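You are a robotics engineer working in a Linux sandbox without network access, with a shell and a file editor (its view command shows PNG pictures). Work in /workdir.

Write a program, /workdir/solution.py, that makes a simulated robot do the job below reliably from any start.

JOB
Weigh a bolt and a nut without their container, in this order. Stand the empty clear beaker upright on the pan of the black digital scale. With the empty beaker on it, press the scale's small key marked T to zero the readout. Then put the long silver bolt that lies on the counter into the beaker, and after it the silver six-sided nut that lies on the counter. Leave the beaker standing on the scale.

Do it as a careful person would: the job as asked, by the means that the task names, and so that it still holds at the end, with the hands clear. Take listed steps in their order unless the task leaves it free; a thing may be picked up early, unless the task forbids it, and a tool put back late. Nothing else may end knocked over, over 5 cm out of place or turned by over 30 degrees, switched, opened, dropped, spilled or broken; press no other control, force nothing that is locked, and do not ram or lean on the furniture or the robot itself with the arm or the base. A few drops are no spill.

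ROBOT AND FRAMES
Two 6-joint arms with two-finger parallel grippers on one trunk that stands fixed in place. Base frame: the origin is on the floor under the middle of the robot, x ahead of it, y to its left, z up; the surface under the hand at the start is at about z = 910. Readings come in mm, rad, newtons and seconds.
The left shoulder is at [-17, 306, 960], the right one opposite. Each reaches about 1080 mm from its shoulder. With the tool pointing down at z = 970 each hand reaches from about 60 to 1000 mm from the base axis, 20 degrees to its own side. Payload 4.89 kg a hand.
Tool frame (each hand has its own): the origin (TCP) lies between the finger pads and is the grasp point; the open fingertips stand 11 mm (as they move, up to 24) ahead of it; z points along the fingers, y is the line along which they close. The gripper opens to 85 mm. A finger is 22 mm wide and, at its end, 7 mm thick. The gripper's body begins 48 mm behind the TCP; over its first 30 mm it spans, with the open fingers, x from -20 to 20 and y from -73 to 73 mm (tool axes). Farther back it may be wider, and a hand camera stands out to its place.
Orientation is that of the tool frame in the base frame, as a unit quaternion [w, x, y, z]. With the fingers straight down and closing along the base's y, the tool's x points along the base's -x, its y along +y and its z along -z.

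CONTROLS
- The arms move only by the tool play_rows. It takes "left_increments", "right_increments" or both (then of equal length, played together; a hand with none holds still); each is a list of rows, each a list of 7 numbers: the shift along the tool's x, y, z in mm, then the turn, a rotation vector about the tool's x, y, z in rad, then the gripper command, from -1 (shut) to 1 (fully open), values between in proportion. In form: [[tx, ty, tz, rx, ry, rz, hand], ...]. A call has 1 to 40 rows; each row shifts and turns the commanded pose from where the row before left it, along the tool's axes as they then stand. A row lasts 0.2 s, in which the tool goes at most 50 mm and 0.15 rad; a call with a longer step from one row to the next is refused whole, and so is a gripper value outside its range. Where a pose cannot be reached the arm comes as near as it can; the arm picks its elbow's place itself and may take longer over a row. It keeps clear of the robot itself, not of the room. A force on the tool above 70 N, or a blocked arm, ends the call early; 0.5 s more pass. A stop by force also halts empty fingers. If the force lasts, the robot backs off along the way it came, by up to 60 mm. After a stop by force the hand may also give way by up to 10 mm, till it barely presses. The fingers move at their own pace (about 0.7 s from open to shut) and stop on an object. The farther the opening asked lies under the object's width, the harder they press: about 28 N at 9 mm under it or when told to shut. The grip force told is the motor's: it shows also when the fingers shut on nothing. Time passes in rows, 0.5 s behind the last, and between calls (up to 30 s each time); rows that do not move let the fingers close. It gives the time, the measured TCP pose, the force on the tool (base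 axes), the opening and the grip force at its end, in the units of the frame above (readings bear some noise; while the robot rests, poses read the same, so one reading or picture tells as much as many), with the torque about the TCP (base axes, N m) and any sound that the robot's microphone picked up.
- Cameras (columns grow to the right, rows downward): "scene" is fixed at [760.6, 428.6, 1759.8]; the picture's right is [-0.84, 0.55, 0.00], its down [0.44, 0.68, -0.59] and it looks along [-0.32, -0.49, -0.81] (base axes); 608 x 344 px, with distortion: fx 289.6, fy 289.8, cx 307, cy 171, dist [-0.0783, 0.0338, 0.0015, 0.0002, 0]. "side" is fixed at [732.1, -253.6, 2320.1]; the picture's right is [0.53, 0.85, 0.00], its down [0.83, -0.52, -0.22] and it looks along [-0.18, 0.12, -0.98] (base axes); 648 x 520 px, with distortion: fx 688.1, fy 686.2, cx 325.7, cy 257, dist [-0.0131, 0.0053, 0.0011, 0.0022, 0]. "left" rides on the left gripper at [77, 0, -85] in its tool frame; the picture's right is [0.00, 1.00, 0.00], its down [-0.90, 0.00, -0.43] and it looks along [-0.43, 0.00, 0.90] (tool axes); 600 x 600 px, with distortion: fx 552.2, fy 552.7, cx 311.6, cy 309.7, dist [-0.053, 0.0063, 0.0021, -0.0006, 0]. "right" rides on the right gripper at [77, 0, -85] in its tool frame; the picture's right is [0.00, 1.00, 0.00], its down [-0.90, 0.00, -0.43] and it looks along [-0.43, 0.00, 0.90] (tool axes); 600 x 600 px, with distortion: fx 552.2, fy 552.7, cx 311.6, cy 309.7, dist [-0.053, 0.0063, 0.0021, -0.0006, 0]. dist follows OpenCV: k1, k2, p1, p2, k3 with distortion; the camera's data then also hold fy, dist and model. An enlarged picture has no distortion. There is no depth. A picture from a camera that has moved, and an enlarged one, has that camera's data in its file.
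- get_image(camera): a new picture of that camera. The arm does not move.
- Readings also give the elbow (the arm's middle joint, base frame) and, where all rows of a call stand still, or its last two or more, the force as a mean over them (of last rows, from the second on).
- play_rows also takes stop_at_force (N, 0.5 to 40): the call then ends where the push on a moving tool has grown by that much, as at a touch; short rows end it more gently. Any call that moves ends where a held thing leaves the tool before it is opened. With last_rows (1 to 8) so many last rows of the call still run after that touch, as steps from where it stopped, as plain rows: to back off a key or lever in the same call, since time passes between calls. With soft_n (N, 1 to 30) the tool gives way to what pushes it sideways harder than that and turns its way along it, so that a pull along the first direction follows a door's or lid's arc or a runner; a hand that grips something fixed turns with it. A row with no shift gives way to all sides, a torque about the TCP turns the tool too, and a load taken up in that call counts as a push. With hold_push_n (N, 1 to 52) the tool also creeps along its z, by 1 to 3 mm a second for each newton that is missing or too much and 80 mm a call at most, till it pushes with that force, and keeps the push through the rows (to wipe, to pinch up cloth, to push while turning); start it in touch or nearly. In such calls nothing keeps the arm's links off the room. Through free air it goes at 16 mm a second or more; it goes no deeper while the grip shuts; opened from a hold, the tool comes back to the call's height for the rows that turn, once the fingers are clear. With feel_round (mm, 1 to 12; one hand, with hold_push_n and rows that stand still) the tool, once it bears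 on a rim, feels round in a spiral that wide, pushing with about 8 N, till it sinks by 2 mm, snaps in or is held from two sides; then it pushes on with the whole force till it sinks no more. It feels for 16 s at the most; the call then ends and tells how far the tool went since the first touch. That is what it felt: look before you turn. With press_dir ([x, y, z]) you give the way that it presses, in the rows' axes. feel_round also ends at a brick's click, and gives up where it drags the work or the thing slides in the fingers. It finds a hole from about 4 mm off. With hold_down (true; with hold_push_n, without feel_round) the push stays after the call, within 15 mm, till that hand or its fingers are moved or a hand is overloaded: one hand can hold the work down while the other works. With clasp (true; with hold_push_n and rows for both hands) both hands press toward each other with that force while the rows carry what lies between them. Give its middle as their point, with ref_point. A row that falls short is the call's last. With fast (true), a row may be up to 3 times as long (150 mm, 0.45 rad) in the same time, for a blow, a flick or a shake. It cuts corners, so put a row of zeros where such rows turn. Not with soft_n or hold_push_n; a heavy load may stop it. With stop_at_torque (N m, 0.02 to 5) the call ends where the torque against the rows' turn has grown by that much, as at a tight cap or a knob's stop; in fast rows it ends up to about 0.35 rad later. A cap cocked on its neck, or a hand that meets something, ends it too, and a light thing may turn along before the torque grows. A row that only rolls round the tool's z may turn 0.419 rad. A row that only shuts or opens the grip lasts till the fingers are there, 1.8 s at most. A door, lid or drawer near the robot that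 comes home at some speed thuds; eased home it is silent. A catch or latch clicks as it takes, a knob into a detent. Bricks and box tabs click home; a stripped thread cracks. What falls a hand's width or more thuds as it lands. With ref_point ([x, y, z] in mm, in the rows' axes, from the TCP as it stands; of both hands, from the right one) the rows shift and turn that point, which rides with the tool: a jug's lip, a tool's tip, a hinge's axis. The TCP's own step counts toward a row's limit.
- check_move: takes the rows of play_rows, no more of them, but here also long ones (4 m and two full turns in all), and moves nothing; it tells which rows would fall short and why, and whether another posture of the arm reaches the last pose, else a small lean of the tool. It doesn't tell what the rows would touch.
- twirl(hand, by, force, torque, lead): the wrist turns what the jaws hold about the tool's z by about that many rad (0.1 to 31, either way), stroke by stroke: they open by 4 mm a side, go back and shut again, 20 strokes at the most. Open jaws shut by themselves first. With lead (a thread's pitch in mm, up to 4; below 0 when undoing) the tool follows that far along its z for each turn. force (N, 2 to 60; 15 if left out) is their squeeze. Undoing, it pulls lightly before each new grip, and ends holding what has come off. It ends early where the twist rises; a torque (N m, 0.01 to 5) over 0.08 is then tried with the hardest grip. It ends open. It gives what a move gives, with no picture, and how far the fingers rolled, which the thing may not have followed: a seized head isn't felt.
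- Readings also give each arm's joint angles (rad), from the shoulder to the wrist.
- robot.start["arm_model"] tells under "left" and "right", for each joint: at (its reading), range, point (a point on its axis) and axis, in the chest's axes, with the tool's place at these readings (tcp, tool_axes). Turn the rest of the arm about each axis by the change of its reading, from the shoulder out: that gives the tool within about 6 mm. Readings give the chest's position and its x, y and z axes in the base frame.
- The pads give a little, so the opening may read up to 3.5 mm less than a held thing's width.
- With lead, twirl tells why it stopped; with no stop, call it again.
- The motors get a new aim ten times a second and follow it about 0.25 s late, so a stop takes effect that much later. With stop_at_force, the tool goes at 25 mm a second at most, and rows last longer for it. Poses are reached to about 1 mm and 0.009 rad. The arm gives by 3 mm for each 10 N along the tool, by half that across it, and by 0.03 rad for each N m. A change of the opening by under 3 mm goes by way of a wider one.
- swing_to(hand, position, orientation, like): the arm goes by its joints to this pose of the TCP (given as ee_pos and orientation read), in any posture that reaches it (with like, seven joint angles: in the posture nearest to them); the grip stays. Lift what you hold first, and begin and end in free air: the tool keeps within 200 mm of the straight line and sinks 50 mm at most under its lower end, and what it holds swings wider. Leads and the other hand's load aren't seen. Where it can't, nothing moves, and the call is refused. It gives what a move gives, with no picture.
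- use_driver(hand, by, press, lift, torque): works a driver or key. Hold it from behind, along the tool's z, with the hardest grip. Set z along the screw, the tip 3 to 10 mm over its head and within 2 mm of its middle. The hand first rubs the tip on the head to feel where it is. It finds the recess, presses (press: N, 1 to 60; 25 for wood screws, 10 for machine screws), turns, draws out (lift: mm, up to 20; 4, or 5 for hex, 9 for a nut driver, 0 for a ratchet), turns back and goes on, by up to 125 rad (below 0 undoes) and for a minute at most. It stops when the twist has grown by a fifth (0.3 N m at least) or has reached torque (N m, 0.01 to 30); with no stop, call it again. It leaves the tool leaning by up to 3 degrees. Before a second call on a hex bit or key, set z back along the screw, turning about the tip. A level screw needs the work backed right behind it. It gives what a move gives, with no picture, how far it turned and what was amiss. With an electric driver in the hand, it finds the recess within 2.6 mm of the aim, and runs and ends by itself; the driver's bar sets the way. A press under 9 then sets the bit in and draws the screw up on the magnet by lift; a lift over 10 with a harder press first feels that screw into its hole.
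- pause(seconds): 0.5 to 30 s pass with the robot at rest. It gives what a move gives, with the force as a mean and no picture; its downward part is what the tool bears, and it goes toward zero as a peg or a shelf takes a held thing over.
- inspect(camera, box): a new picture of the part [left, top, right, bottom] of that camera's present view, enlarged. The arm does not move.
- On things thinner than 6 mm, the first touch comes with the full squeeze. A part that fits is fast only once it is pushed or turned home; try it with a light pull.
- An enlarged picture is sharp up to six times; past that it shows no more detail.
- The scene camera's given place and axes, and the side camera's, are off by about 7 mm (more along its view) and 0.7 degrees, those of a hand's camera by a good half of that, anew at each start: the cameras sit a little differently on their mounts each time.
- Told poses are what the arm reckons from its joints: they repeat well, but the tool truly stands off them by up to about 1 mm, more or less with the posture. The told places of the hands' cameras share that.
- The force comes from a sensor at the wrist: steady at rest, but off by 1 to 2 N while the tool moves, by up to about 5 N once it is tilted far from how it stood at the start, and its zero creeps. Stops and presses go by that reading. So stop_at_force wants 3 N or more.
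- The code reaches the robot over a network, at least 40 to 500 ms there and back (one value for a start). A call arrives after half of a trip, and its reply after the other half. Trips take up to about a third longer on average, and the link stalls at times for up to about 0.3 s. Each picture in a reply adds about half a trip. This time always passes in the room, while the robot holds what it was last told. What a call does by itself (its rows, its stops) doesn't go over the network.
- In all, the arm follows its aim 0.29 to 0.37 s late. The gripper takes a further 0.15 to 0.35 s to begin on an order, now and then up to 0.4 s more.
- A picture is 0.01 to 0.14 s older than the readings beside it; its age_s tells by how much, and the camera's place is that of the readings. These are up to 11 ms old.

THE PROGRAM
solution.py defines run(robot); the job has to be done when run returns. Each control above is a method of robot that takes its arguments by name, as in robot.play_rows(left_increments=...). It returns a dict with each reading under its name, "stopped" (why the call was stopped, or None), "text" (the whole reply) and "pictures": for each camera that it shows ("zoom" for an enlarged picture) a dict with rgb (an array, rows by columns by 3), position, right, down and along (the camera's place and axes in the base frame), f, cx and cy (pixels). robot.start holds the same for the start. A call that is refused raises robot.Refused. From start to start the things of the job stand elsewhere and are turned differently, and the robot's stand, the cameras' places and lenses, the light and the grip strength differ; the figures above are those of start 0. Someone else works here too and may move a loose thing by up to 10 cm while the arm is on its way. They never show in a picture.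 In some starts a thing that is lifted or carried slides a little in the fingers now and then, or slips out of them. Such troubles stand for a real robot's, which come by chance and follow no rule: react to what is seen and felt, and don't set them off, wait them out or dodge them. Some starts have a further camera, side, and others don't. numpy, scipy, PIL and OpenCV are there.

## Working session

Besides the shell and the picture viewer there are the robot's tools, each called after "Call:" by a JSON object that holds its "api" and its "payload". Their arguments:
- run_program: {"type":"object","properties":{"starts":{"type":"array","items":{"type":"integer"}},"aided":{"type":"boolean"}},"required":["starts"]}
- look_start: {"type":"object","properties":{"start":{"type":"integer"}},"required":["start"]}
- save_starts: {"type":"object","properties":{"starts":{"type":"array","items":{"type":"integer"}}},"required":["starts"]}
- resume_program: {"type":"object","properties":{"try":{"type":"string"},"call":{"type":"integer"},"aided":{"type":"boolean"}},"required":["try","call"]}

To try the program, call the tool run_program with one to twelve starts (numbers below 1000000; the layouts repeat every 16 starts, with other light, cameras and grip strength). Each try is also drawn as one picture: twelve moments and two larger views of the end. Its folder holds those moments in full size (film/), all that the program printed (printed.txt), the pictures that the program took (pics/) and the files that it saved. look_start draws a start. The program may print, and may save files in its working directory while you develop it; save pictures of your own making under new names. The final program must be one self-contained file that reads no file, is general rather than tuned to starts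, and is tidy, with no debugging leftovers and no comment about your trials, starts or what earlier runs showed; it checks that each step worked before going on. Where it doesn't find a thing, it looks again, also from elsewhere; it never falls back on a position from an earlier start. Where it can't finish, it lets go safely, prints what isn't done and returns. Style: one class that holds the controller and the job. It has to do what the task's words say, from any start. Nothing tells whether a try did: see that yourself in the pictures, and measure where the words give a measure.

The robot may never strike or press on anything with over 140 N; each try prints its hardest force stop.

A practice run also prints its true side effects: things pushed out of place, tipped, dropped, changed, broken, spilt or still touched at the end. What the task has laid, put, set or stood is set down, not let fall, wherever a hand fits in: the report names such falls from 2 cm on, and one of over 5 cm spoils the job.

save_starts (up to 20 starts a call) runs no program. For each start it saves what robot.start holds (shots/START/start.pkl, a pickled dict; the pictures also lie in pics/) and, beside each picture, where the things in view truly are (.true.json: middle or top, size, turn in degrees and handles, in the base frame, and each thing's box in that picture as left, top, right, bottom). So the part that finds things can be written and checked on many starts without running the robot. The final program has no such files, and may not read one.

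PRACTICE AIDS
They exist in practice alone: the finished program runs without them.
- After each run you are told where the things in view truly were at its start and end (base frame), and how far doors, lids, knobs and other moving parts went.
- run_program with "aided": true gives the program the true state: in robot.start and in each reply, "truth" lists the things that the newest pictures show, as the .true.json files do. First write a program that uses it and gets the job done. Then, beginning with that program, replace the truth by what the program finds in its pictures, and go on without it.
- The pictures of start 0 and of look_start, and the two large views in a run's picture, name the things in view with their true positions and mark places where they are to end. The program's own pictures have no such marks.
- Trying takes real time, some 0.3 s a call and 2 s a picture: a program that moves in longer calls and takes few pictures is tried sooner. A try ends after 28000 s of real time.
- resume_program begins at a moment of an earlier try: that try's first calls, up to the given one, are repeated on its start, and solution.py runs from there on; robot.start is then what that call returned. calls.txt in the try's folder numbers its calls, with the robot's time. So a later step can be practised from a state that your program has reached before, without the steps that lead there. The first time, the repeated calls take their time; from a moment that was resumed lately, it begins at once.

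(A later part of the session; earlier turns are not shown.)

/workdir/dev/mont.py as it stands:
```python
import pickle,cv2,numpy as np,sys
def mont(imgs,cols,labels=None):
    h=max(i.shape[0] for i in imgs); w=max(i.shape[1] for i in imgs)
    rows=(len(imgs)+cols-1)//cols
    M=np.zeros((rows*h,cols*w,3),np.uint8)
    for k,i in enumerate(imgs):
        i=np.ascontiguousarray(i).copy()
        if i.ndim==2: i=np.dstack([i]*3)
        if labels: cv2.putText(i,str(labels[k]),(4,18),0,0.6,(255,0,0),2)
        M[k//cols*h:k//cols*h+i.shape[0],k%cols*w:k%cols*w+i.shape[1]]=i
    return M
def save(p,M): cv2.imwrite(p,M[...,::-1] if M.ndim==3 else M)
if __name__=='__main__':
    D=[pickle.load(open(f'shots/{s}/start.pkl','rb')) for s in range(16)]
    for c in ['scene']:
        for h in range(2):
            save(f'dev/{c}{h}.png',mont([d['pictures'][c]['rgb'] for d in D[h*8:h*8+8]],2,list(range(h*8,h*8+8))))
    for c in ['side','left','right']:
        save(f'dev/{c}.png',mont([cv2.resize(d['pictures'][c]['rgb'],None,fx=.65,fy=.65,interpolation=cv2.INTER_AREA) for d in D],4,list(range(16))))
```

View /workdir/dev/scene0.png

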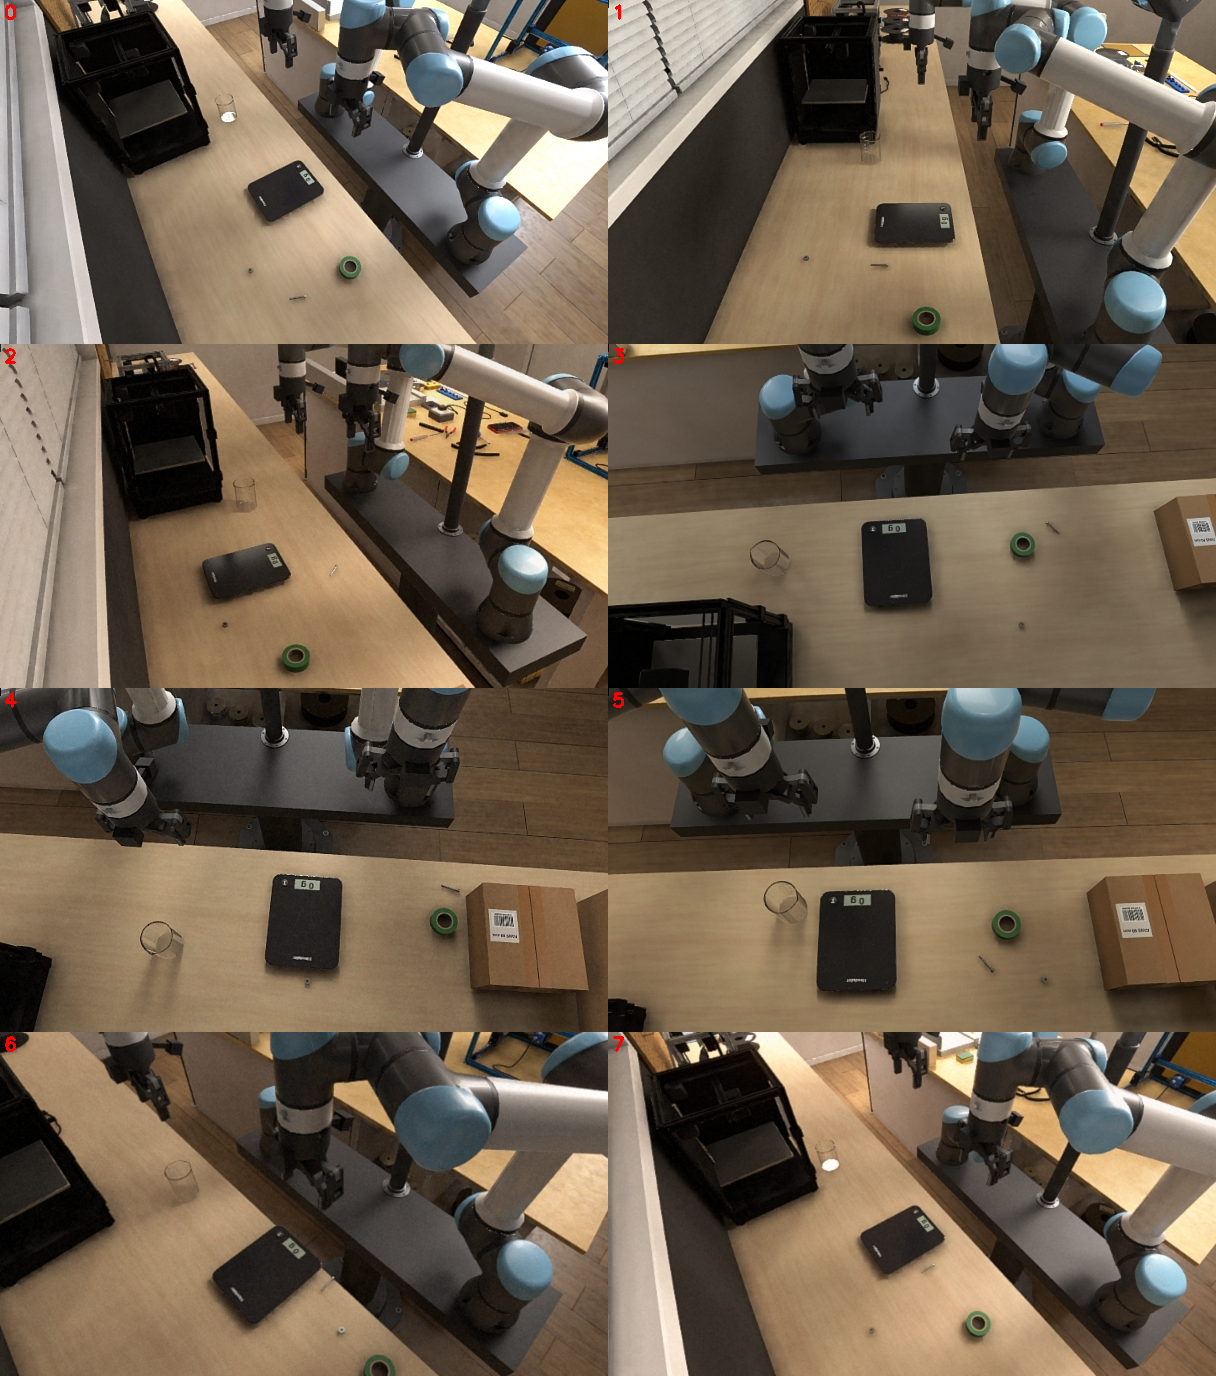

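View /workdir/dev/scene1.png

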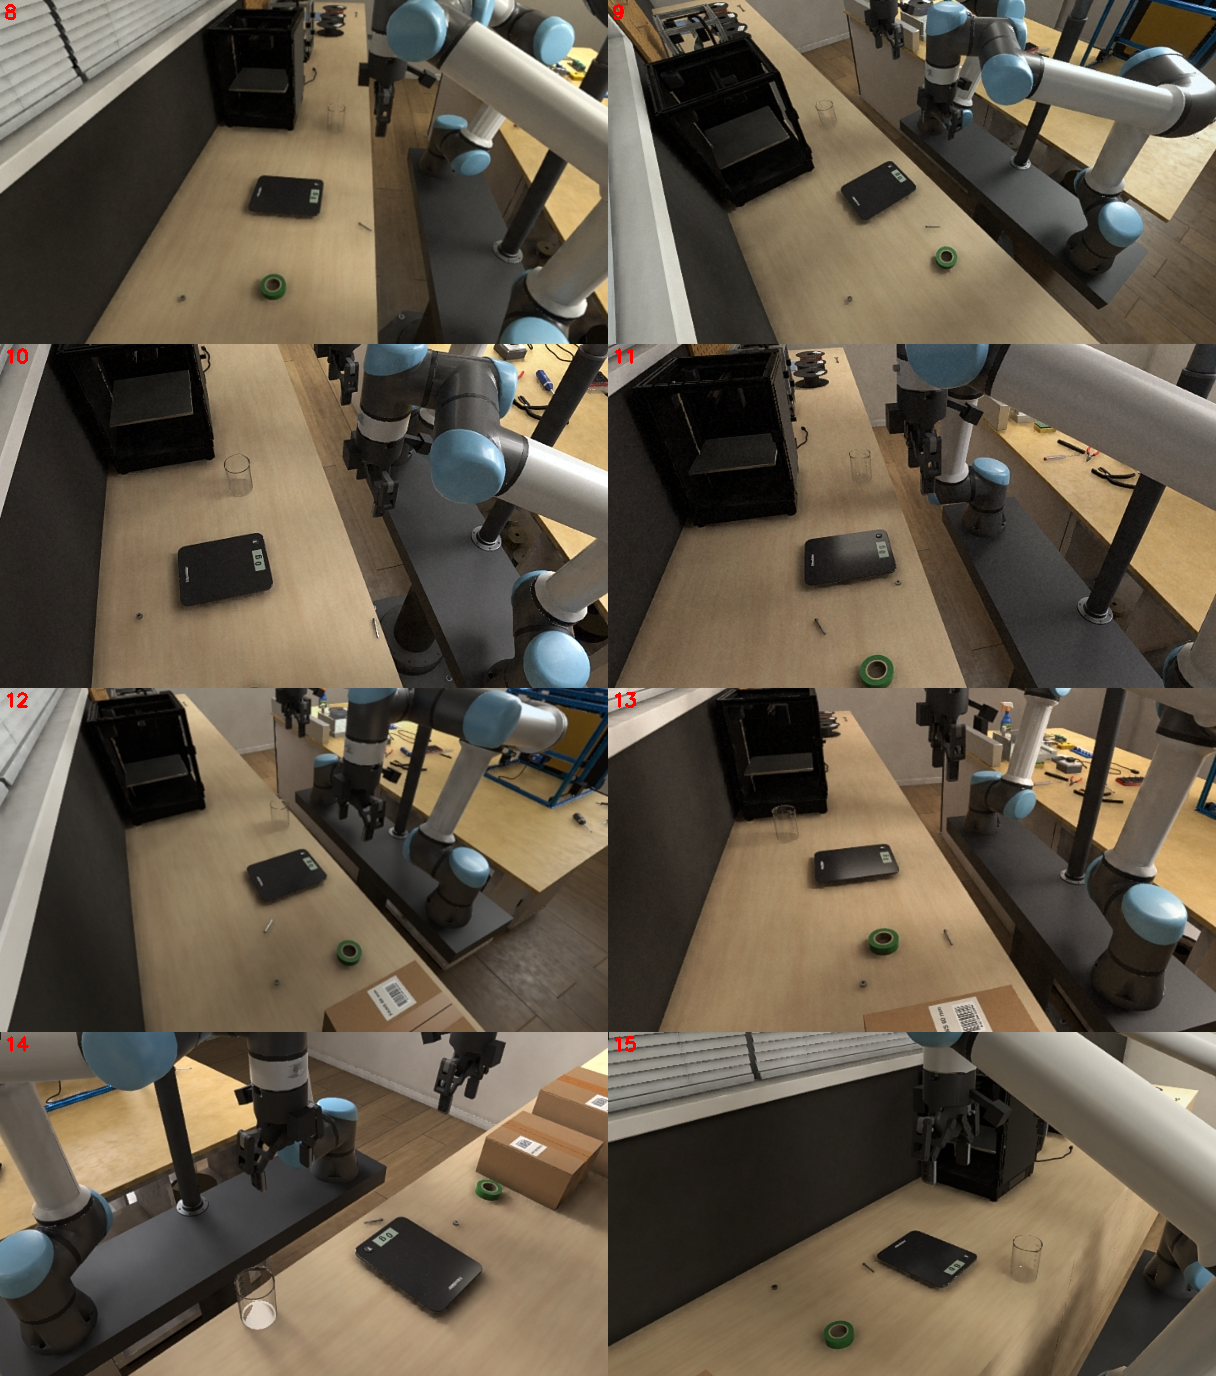

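View /workdir/dev/side.png

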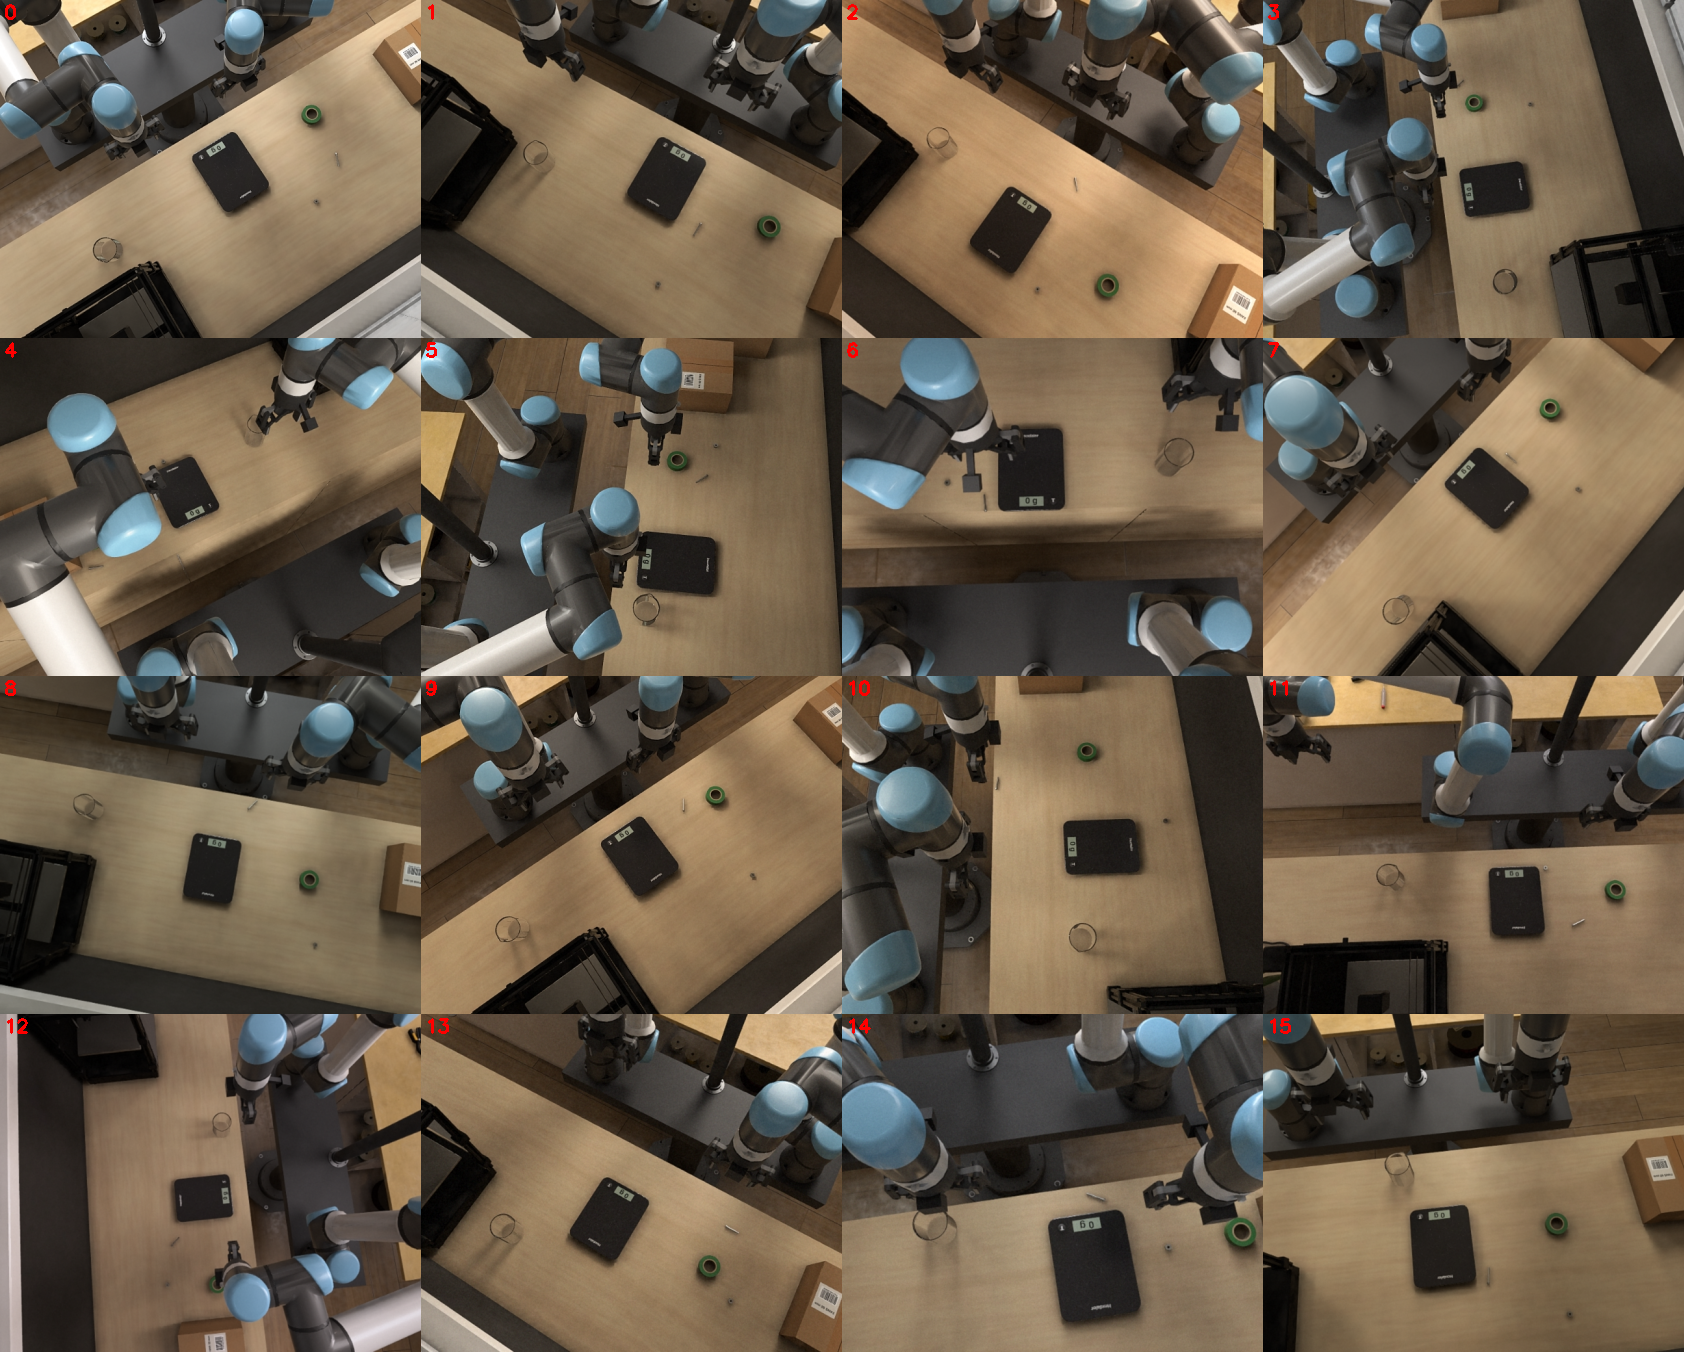

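View /workdir/dev/right.png

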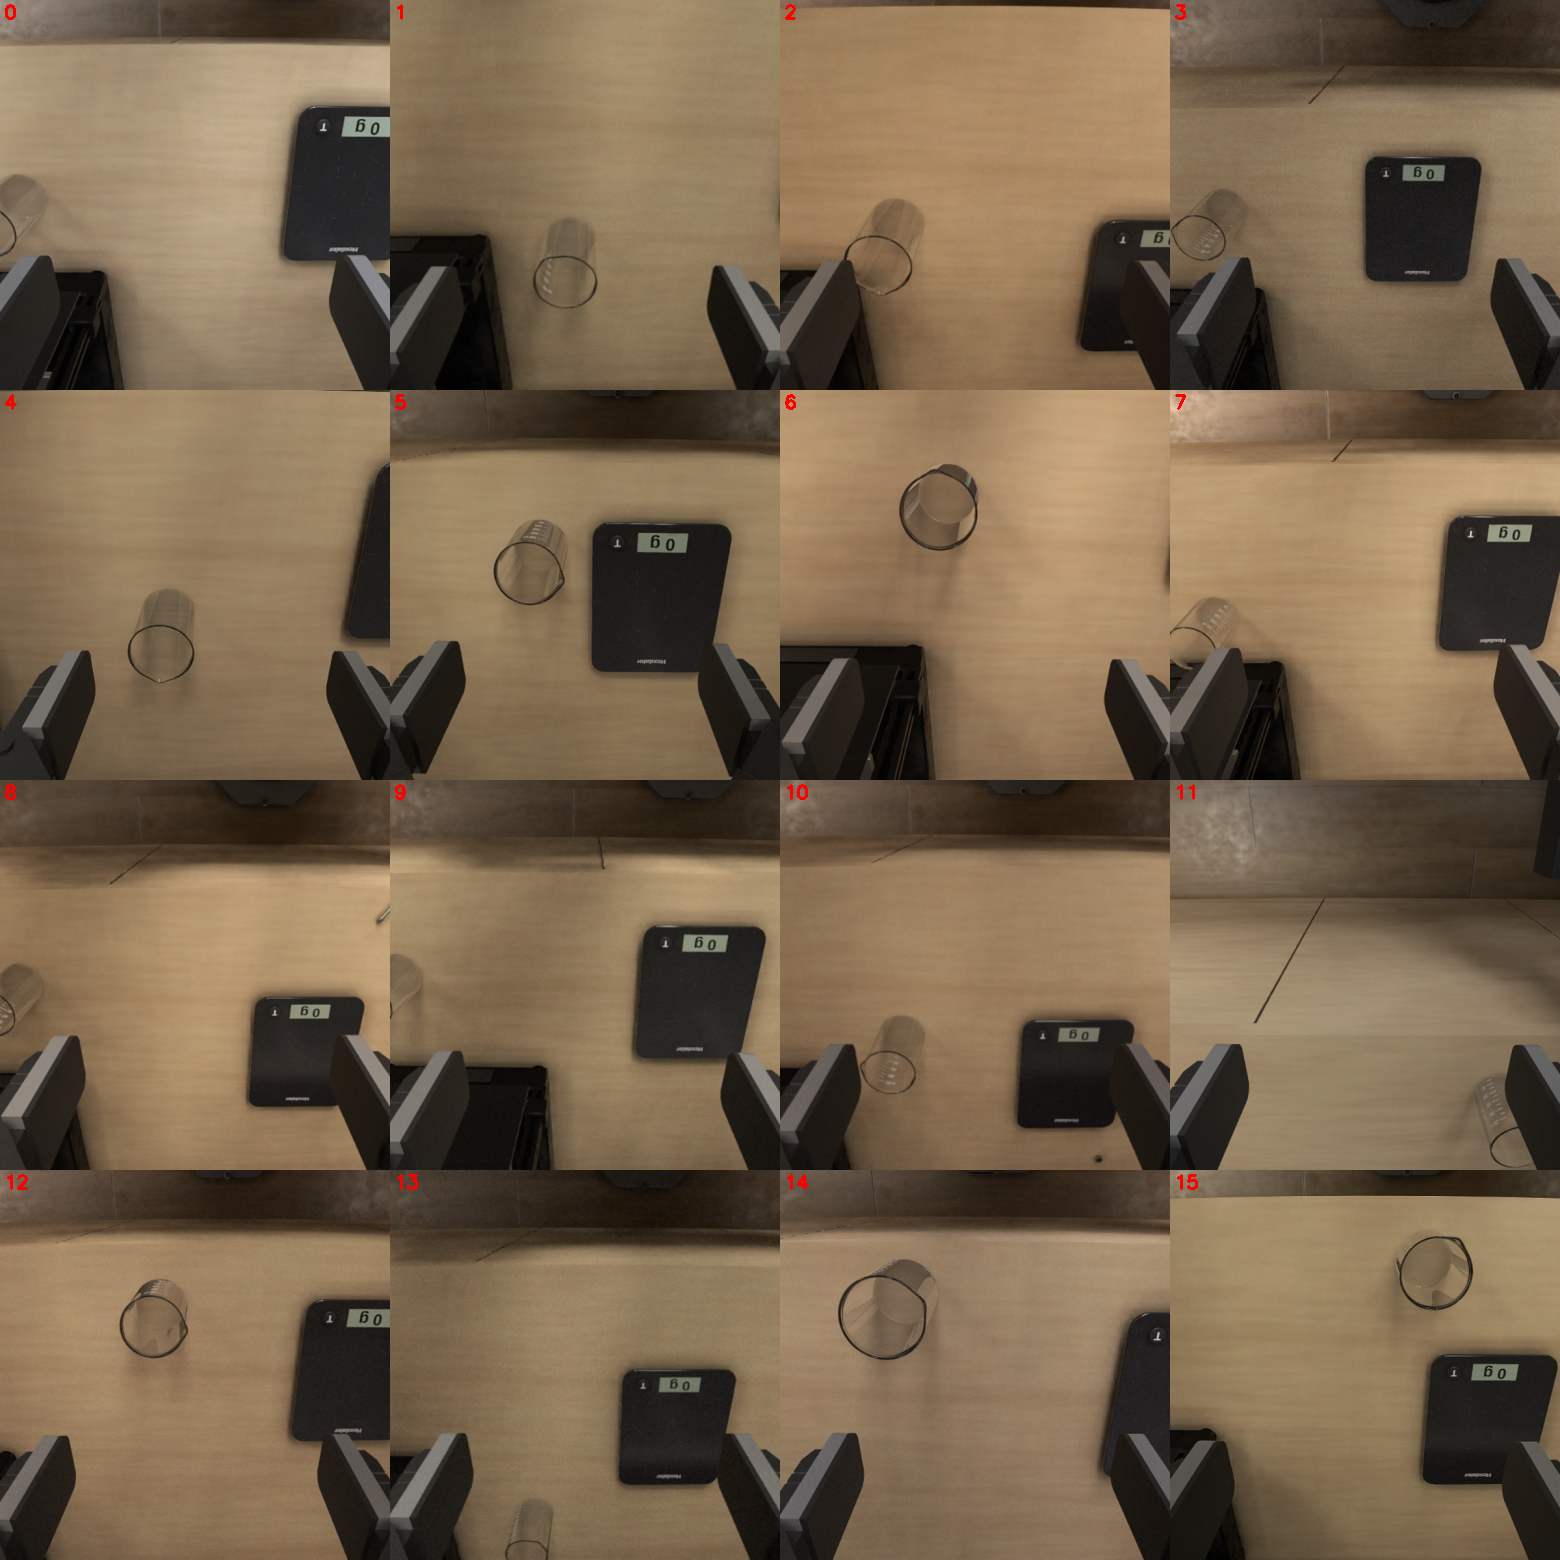

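```bash
cd /workdir && cat > dev/base.py <<'E'
import numpy as np, cv2, pickle
from scipy.spatial.transform import Rotation as Rot
def down(yaw=0.,pitch=0.):
    return Rot.from_euler('z',yaw).as_matrix()@np.diag([-1.,1,-1])@Rot.from_euler('y',-pitch).as_matrix()
class B:
    def __init__(s,robot):
        s.r=robot; s.last=robot.start; s.g={h:float(np.clip(s.last[h+'_grip_width']/42.5-1,-1,1)) for h in('left','right')}; s.truth={}; s.note(robot.start)
    def note(s,r):
        if 'left_ee_pos' in r: s.last=r
        t=r.get('truth')
        if t:
            for x in (t['things'] if isinstance(t,dict) else t): s.truth[x['name']]=x
        return r
    def pose(s,h):
        q=s.last[h+'_orientation']
        return np.array(s.last[h+'_ee_pos'],float),Rot.from_quat([*q[1:],q[0]]).as_matrix()
    def move(s,h,p,R=None,step=45,hold=0,**kw):
        p0,R0=s.pose(h); R=R0 if R is None else R; p=np.array(p,float)
        w=Rot.from_matrix(R0.T@R).as_rotvec()
        n=int(max(1,np.ceil(np.linalg.norm(p-p0)/step),np.ceil(np.linalg.norm(w)/.14)))
        rows=[]
        for k in range(n):
            Rk=R0@Rot.from_rotvec(w*k/n).as_matrix()
            rows.append([*map(float,Rk.T@(p-p0)/n),*map(float,w/n),s.g[h]])
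        rows+=[[0,0,0,0,0,0,s.g[h]]]*hold
        for i in range(0,len(rows),40):
            r=s.note(s.r.play_rows(**{h+'_increments':rows[i:i+40]},**kw))
            if r['stopped']: break
        p1,R1=s.pose(h)
        print(f"t={r['time']} move {h} to {p.round(1)} err {(p1-p).round(1)} rot {Rot.from_matrix(R.T@R1).as_rotvec().round(4)} F {r[h+'_ft_force']} w {r[h+'_grip_width']} stopped {r['stopped']} pics {list(r.get('pictures',{}))}")
        return r
    def grip(s,h,w,n=1):
        s.g[h]=float(np.clip(w/42.5-1,-1,1))
        r=s.note(s.r.play_rows(**{h+'_increments':[[0,0,0,0,0,0,s.g[h]]]*n}))
        print(f"t={r['time']} grip {h} {w} -> {r[h+'_grip_width']} f {r[h+'_gripper_force']} F {r[h+'_ft_force']} pos {r[h+'_ee_pos']}")
        return r
    def pic(s,c): return s.note(s.r.get_image(camera=c))
E
cat dev/base.py > solution.py; cat >> solution.py <<'E'
def run(robot):
    b=B(robot); T=b.truth
    print([m for m in dir(robot) if not m.startswith('_')])
    bk=np.array(T['lab beaker']['centre']); pan=np.array(T['kitchen scale pan']['top']); key=np.array(T['kitchen scale tare button']['handles'][0])
    r=b.move('left',[330,400,1250],down()); print(r['text']); print(r.keys())
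    r=robot.check_move(right_increments=[[-900,0,0,0,0,0,1]]); print(r)
    for yaw in (0,1.5,-1.5):
        b.move('right',key+[20,40,150],down(yaw),hold=1); r=b.pic('right')
    print(r['text'],r.keys())
    r=robot.inspect(camera='right',box=[200,200,400,400]); print(r['text'],{k:(v if k!='rgb' else v.shape) for k,v in r['pictures']['zoom'].items()})
    r=robot.inspect(camera='scene',box=[200,100,400,200]); print(r['text'],{k:(v if k!='rgb' else v.shape) for k,v in r['pictures']['zoom'].items()})
    b.move('right',[bk[0],bk[1],1120],down()); b.pic('right')
    b.move('right',[bk[0],bk[1],1040],down()); b.pic('right')
    b.move('right',[bk[0],bk[1],980],down(),step=10,stop_at_force=4)
    b.grip('right',62); b.grip('right',62,3); b.pic('right')
    b.move('right',[bk[0],bk[1],1010],down(),step=10,hold=3); b.pic('right')
    b.move('right',[pan[0],pan[1],1010],down(),step=25,hold=3); b.pic('right')
    r=b.move('right',[pan[0],pan[1],990],down(),step=1.5,stop_at_force=3); print(r['text'])
    b.grip('right',85); b.pic('right')
    b.move('right',[pan[0],pan[1],1050],down(),step=15); b.pic('right')
    b.move('right',[pan[0],pan[1],1120],down(),step=25); b.pic('right')
    b.move('right',[pan[0]+60,pan[1],1120],down(),step=25); b.pic('right')
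    b.grip('right',0)
    b.move('right',key+[0,0,150],down()); b.pic('right')
    b.move('right',key+[0,0,34],down(),step=25); b.pic('right')
    r=b.move('right',key+[0,0,17],down(),step=1.5,stop_at_force=6); print(r['text']); b.pic('right')
    b.move('right',key+[0,0,150],down()); b.pic('right')
    print(b.truth['kitchen scale tare button'])
E
```

```text
(no output)
```

Call:
{"api": "run_program", "payload": {"starts": [4], "aided": true}}

```text
start 4: the program ran to its end; ended at 70 s after 40 calls; force stops 0; side effects: none; picture: runs/002_start4/film.png
truly, at the start (base frame, mm): lab beaker middle [601.0, -174.0, 957.0], turned 175.0 degrees; kitchen scale pan top [538.0, 141.0, 928.0], turned -90.0 degrees; kitchen scale tare button middle [434.0, 86.0, 929.0], slid to -0.0 (shut 0.0, open 2.0); 40 mm M5 bolt middle [414.0, 493.0, 914.0], turned -105.0 degrees; M8 nut middle [658.0, 157.0, 913.0], turned -168.0 degrees; kitchen scale middle [520.0, 141.0, 919.0], turned -90.0 degrees
truly, at the end (base frame, mm): lab beaker middle [539.0, 141.0, 975.0], turned 174.0 degrees; kitchen scale pan top [538.0, 141.0, 928.0], turned -90.0 degrees; kitchen scale tare button middle [434.0, 86.0, 929.0], slid to -0.0 (shut 0.0, open 2.0); 40 mm M5 bolt middle [414.0, 493.0, 914.0], turned -105.0 degrees; M8 nut middle [658.0, 157.0, 913.0], turned -168.0 degrees; kitchen scale middle [520.0, 141.0, 919.0], turned -90.0 degrees; small carton right flap middle [540.0, 583.0, 1020.0], turned to -0.0 degrees (shut 0.0, open 150.0); insulating tape middle [500.0, 471.0, 919.0], turned -90.0 degrees; small carton left flap middle [540.0, 688.0, 1020.0], turned to -0.0 degrees (shut 0.0, open 150.0); small carton middle [540.0, 635.0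, 964.0], turned -90.0 degrees
truly, parts that move: kitchen scale tare button slides from 0 (shut) to 2 (open) mm: -0 at the start, -0 to 1.5 on the way, -0 at the end; small carton right flap turns from 0 (shut) to 150 (open) degrees: -0 at the start, -0 to -0 on the way, -0 at the end; small carton left flap turns from 0 (shut) to 150 (open) degrees: -0 at the start, -0 to -0 on the way, -0 at the end; black printer door turns from 0 (shut) to 100 (open) degrees: 0 at the start, 0 to 0 on the way, 0 at the end
 as was asked; the commanded pose now lies on the row's line, as far along as the tool got
t=46.7 grip right 85 -> 85.0 f 0.1 F [0.9, -0.1, 0.5] pos [538.4, 141.1, 998.3]
t=49.5 move right to [ 538.  141. 1050.] err [0.1 0.  0.1] rot [ 0.008 -0.002  0.002] F [0.8, -0.2, -0.4] w 85.0 stopped None pics []
t=51.9 move right to [ 538.  141. 1120.] err [-0.4 -0.1 -0.6] rot [-0.002  0.    -0.008] F [0.5, -0.3, -0.2] w 85.0 stopped None pics []
t=54.4 move right to [ 598.  141. 1120.] err [-0.6  0.2  0.4] rot [-0.002  0.     0.002] F [0.2, 0.0, 1.1] w 85.0 stopped None pics []
t=57.5 grip right 0 -> 0.0 f 29.8 F [-0.1, 0.0, 0.6] pos [597.6, 141.2, 1120.4]
t=59.5 move right to [ 434.   86. 1081.] err [ 0.5 -0.4  0. ] rot [-0.004 -0.004  0.002] F [-0.3, 0.0, -0.9] w 0.0 stopped None pics []
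t=62.5 move right to [434.  86. 965.] err [-0.7 -0.1  0.4] rot [0.002 0.004 0.002] F [0.1, -0.2, 0.5] w 0.0 stopped None pics []
t=66.8 move right to [434.  86. 948.] err [ 0.4 -0.5  5. ] rot [0.002 0.004 0.002] F [-0.2, 0.3, 2.8] w 0.0 stopped stopped in row 12 (right hand): the force on the tool changed by as much as was asked; the commanded pose now lies on the row's line, as far along as the tool got pics []
time: 66.8
left_ee_pos: [329.3, 400.1, 1250.9]
left_orientation: [0.001, 0.0, 1.0, 0.0]
left_ft_force: [-0.3, -0.4, 0.1]
left_wrist_torque: [0.05, -0.03, -0.01]
left_grip_width: 85.0
left_gripper_force: 0.1
left_joint angles: [-0.445, -0.543, 0.0, 1.669, 1.127, 1.571, -0.445]
left_elbow: [-135.0, 319.1, 1324.2]
right_ee_pos: [434.4, 85.5, 953.0]
right_orientation: [-0.002, 0.001, 1.0, -0.001]
right_ft_force: [-0.2, 0.3, 2.8]
right_wrist_torque: [-0.05, 0.02, 0.01]
right_grip_width: 0.0
right_gripper_force: 27.1
right_joint angles: [0.719, 0.379, 0.0, 1.611, 1.986, 1.569, 0.721]
right_elbow: [174.0, -311.1, 1354.9]
right joints allow a turn about the tool's z of: [2.269, -3.665]
chest position: [0.2, 0.1, 960.0]
chest axes: [[1.0, 0.0, 0.0001], [0.0, 1.0, 0.0], [-0.0001, 0.0, 1.0]]
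heard: click
stopped in row 12 (right hand): the force on the tool changed by as much as was asked; the commanded pose now lies on the row's line, as far along as the tool got
t=69.3 move right to [ 434.   86. 1081.] err [-0.6  0.4 -0.8] rot [ 0.002 -0.006 -0.008] F [0.4, 0.3, -0.4] w 0.0 stopped None pics []
{'name': 'kitchen scale tare button', 'centre': [434.0, 86.0, 929.0], 'handles': [[434.0, 86.0, 931.0]], 'moves': 'slides', 'axis': [0.0, 0.0, -1.0], 'now': -0.0, 'shut_open': [0.0, 2.0]}
```

```bash
cd /workdir && ls runs/002_start4 runs/002_start4/* | head -100 | tr '\n' ' '; grep -v -E "^(left|right)_(ee|ori|ft|wrist|grip|joint|elbow)|^chest" runs/002_start4/printed.txt | cut -c1-900 | head -40; head -20 runs/002_start4/calls.txt
```

```text
runs/002_start4/calls.txt runs/002_start4/film.png runs/002_start4/printed.txt runs/002_start4/solution.py  runs/002_start4: calls.txt film film.png pics printed.txt solution.py  runs/002_start4/film: 00_0s.png 01_5s.png 02_16s.png 03_22s.png 04_28s.png 05_36s.png 06_47s.png 07_52s.png 08_58s.png 09_63s.png 10_69s.png 11_70s.png  runs/002_start4/pics: 000_left.json 000_left.png 000_right.json 000_right.png 000_scene.json 000_scene.png 000_side.json 000_side.png 005_right.json 005_right.png 007_right.json 007_right.png 010_right.json 010_right.png 011_zoom.json 011_zoom.png 012_zoom.json 012_zoom.png 015_right.json 015_right.png 017_right.json 017_right.png 022_right.json 022_right.png 025_right.json 025_right.png 028_right.json 028_right.png 032_right.json 032_right.png 034_right.json 034_right.png 037_right.json 037_right.png 039_right.json 039_right.png 043_right.json 043_right.png 045_right.json 045_right.png 048_right.json 048_right.png 051_right.json 051_right.png ['Refused', 'start']
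t=1.8 move left to [ 330.  400. 1250.] err [-1.  -0.1  1.1] rot [ 0.004 -0.002  0.   ] F [-0.2, -0.9, -0.8] w 85.0 stopped None pics []
time: 1.8
left joints allow a turn about the tool's z of: [2.618, -3.491]
dict_keys(['stopped', 'text', 'time', 'left_ee_pos', 'left_orientation', 'left_ft_force', 'left_wrist_torque', 'left_grip_width', 'left_gripper_force', 'left_joint angles', 'left_elbow', 'right_ee_pos', 'right_orientation', 'right_ft_force', 'right_wrist_torque', 'right_grip_width', 'right_gripper_force', 'right_joint angles', 'right_elbow', "left joints allow a turn about the tool's z of", 'chest position', 'chest axes', 'truth', 'pictures'])
{'stopped': None, 'text': 'right hand would fall short: row 1 (row 1: joint 3 at its end (1 is at the shoulder); short by 601.0 mm and 0.0 rad; no clear posture reaches the last pose from here)', 'right hand would fall short': 'row 1 (row 1: joint 3 at its end (1 is at the shoulder); short by 601.0 mm and 0.0 rad; no clear posture reaches the last pose from here)', 'truth': [{'name': 'lab beaker', 'centre': [601.0, -174.0, 957.0], 'size': [75.0, 71.0, 95.0], 'yaw': 175.0, 'tilt': 0, 'foot_top_z': [910.0, 1005.0]}, {'name': 'kitchen scale pan', 'top': [538.0, 141.0, 928.0], 'size': [146.0, 140.0], 'yaw': -90.0}, {'name': 'kitchen scale tare button', 'centre': [434.0, 86.0, 929.0], 'handles': [[434.0, 86.0, 931.0]], 'moves': 'slides', 'axis': [0.0, 0.0, -1.0], 'now': -0.0, 'shut_open': [0.0, 2.0]}, {'name': '40 mm M5 bolt', 'centre': [414.0, 493.0, 914.0], 'size': [45.0, 8.0, 7.0], 'yaw': 
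t=5.1 move right to [ 454.  126. 1081.] err [-0.6 -0.1  0. ] rot [0.002 0.    0.   ] F [0.6, -0.8, 0.2] w 85.0 stopped None pics []
t=9.5 move right to [ 454.  126. 1081.] err [ 0.5 -0.1  0.2] rot [-0.0028  0.0001  0.0014] F [0.0, -0.1, 0.0] w 85.0 stopped None pics []
t=16.1 move right to [ 454.  126. 1081.] err [ 0.7 -0.1 -0.3] rot [-0.0001  0.0028  0.0015] F [-0.2, 0.0, 0.1] w 85.0 stopped None pics []
taken dict_keys(['stopped', 'text', 'taken', 'truth', 'pictures'])
2.99 times; it has an f, cx and cy of its own {'position': array([ 449. ,  201.6, 1165.9]), 'right': array([ 9.975e-01,  7.090e-02, -2.000e-04]), 'down': array([ 0.0642, -0.9002,  0.4308]), 'along': array([ 0.0304, -0.4297, -0.9025]), 'f': 1648.5, 'cx': 334.6, 'cy': 329.5, 'age_s': 0.019, 'rgb': (600, 600, 3)}
3.02 times; it has an f, cx and cy of its own {'position': array([ 746. ,  164.9, 1930.2]), 'right': array([-0.0768,  0.997 ,  0.    ]), 'down': array([ 0.9322,  0.0718, -0.3548]), 'along': array([-0.3537, -0.0273, -0.935 ]), 'f': 1289.8, 'cx': 325.4, 'cy': 236.9, 'age_s': 0.097, 'rgb': (346, 608, 3)}
t=21.6 move right to [ 601. -174. 1120.] err [-0.5 -0.1  0.7] rot [ 0.002 -0.002  0.   ] F [0.3, -0.6, 0.2] w 85.0 stopped None pics []
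t=23.9 move right to [ 601. -174. 1040.] err [1.1 0.6 0.5] rot [ 0.004 -0.002  0.002] F [0.8, 0.1, -0.1] w 85.0 stopped None pics []
t=28.3 move right to [ 601. -174.  980.] err [-0.6  0.1 -0.1] rot [-0.006  0.    -0.008] F [-0.2, 0.3, 0.4] w 85.0 stopped None pics []
t=31.0 grip right 62 -> 70.0 f 35.7 F [0.0, 0.1, 2.5] pos [600.4, -173.9, 980.3]
t=32.8 grip right 62 -> 70.0 f 35.7 F [0.1, 0.2, 2.8] pos [600.4, -173.9, 980.3]
t=35.9 move right to [ 601. -174. 1010.] err [-0.1  0.  -1. ] rot [-0.004  0.002  0.002] F [0.1, 0.3, -1.1] w 70.0 stopped None pics []
t=41.0 move right to [ 538.  141. 1010.] err [ 0.4 -0.8 -0.4] rot [0.    0.    0.002] F [0.6, -0.6, -0.5] w 70.0 stopped None pics []
t=44.9 move right to [538. 141. 990.] err [0.4 0.1 8.3] rot [-0.002  0.     0.002] F [0.8, 0.1, 0.9] w 70.0 stopped stopped in row 11 (right hand): the force on the tool changed by as much as was asked; the commanded pose now lies on the row's line, as far along as the tool got pics []
time: 44.9
right joints allow a turn about the tool's z of: [2.269, -3.665]
stopped in row 11 (right hand): the force on the tool changed by as much as was asked; the commanded pose now lies on the row's line, as far along as the tool got
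t=46.7 grip right 85 -> 85.0 f 0.1 F [0.9, -0.1, 0.5] pos [538.4, 141.1, 998.3]
t=49.5 move right to [ 538.  141. 1050.] err [0.1 0.  0.1] rot [ 0.008 -0.002  0.002] F [0.8, -0.2, -0.4] w 85.0 stopped None pics []
t=51.9 move right to [ 538.  141. 1120.] err [-0.4 -0.1 -0.6] rot [-0.002  0.    -0.008] F [0.5, -0.3, -0.2] w 85.0 stopped None pics []
t=54.4 move right to [ 598.  141. 1120.] err [-0.6  0.2  0.4] rot [-0.002  0.     0.002] F [0.2, 0.0, 1.1] w 85.0 stopped None pics []
t=57.5 grip right 0 -> 0.0 f 29.8 F [-0.1, 0.0, 0.6] pos [597.6, 141.2, 1120.4]
t=59.5 move right to [ 434.   86. 1081.] err [ 0.5 -0.4  0. ] rot [-0.004 -0.004  0.002] F [-0.3, 0.0, -0.9] w 0.0 stopped None pics []
t=62.5 move right to [434.  86. 965.] err [-0.7 -0.1  0.4] rot [0.002 0.004 0.002] F [0.1, -0.2, 0.5] w 0.0 stopped None pics []
t=66.8 move right to [434.  86. 948.] err [ 0.4 -0.5  5. ] rot [0.002 0.004 0.002] F [-0.2, 0.3, 2.8] w 0.0 stopped stopped in row 12 (right hand): the force on the tool changed by as much as was asked; the commanded pose now lies on the row's line, as far along as the tool got pics []
time: 66.8
right joints allow a turn about the tool's z of: [2.269, -3.665]
heard: click
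stopped in row 12 (right hand): the force on the tool changed by as much as was asked; the commanded pose now lies on the row's line, as far along as the tool got
t=69.3 move right to [ 434.   86. 1081.] err [-0.6  0.4 -0.8] rot [ 0.002 -0.006 -0.008] F [0.4, 0.3, -0.4] w 0.0 stopped None pics []
{'name': 'kitchen scale tare button', 'centre': [434.0, 86.0, 929.0], 'handles': [[434.0, 86.0, 931.0]], 'moves': 'slides', 'axis': [0.0, 0.0, -1.0], 'now': -0.0, 'shut_open': [0.0, 2.0]}
1 1.8 s play_rows
2 2.3 s check_move
3 5.1 s play_rows
4 5.6 s get_image
5 9.5 s play_rows
6 10.0 s get_image
7 16.1 s play_rows
8 16.6 s get_image
9 17.3 s inspect
10 18.0 s inspect
11 21.6 s play_rows
12 22.1 s get_image
13 23.9 s play_rows
14 24.5 s get_image
15 28.3 s play_rows
16 31.0 s play_rows
17 32.8 s play_rows
18 33.3 s get_image
19 35.9 s play_rows
20 36.4 s get_image
```

View /workdir/runs/002_start4/film.png

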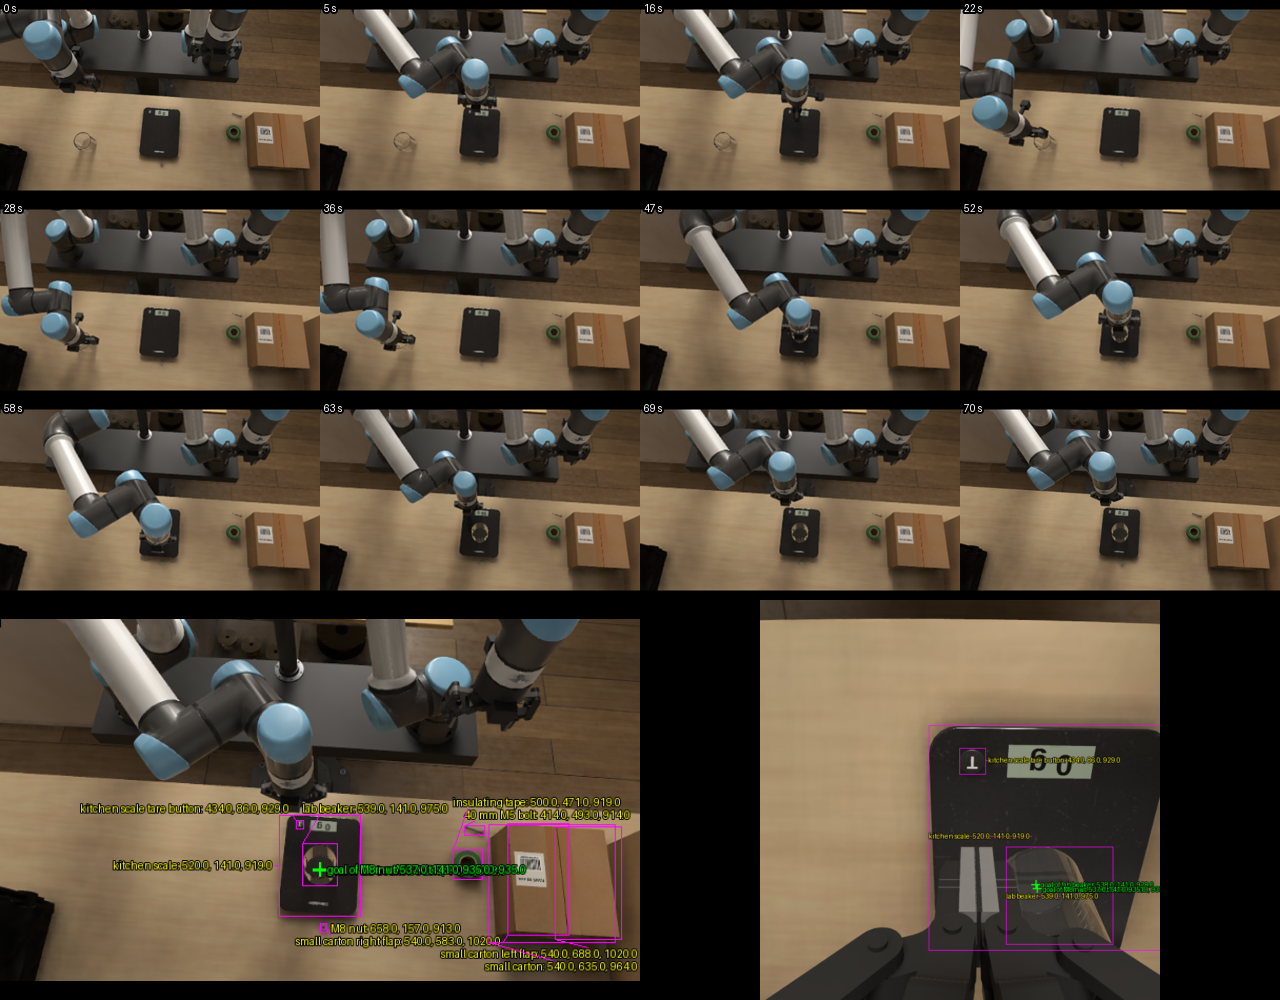

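```bash
cd /workdir && cat > dev/rm.py <<'E'
import sys,glob,cv2,os
sys.path.insert(0,'dev')
from mont import *
run=sys.argv[1]; pat=sys.argv[2] if len(sys.argv)>2 else '*'; sc=float(sys.argv[3]) if len(sys.argv)>3 else .6
a=int(sys.argv[4]) if len(sys.argv)>4 else 0; b=int(sys.argv[5]) if len(sys.argv)>5 else 999
cols=int(sys.argv[6]) if len(sys.argv)>6 else 4
fs=[f for f in sorted(glob.glob(f'runs/{run}*/pics/{pat}.png')) if a<=int(os.path.basename(f).split('_')[0])<=b]
save('dev/m.png',mont([cv2.resize(cv2.imread(f)[...,::-1],None,fx=sc,fy=sc,interpolation=cv2.INTER_AREA) for f in fs],cols,[os.path.basename(f)[:-4] for f in fs]))
print(len(fs))
E
python3 dev/rm.py 002 '*right' .6 1
```

```text
16
```

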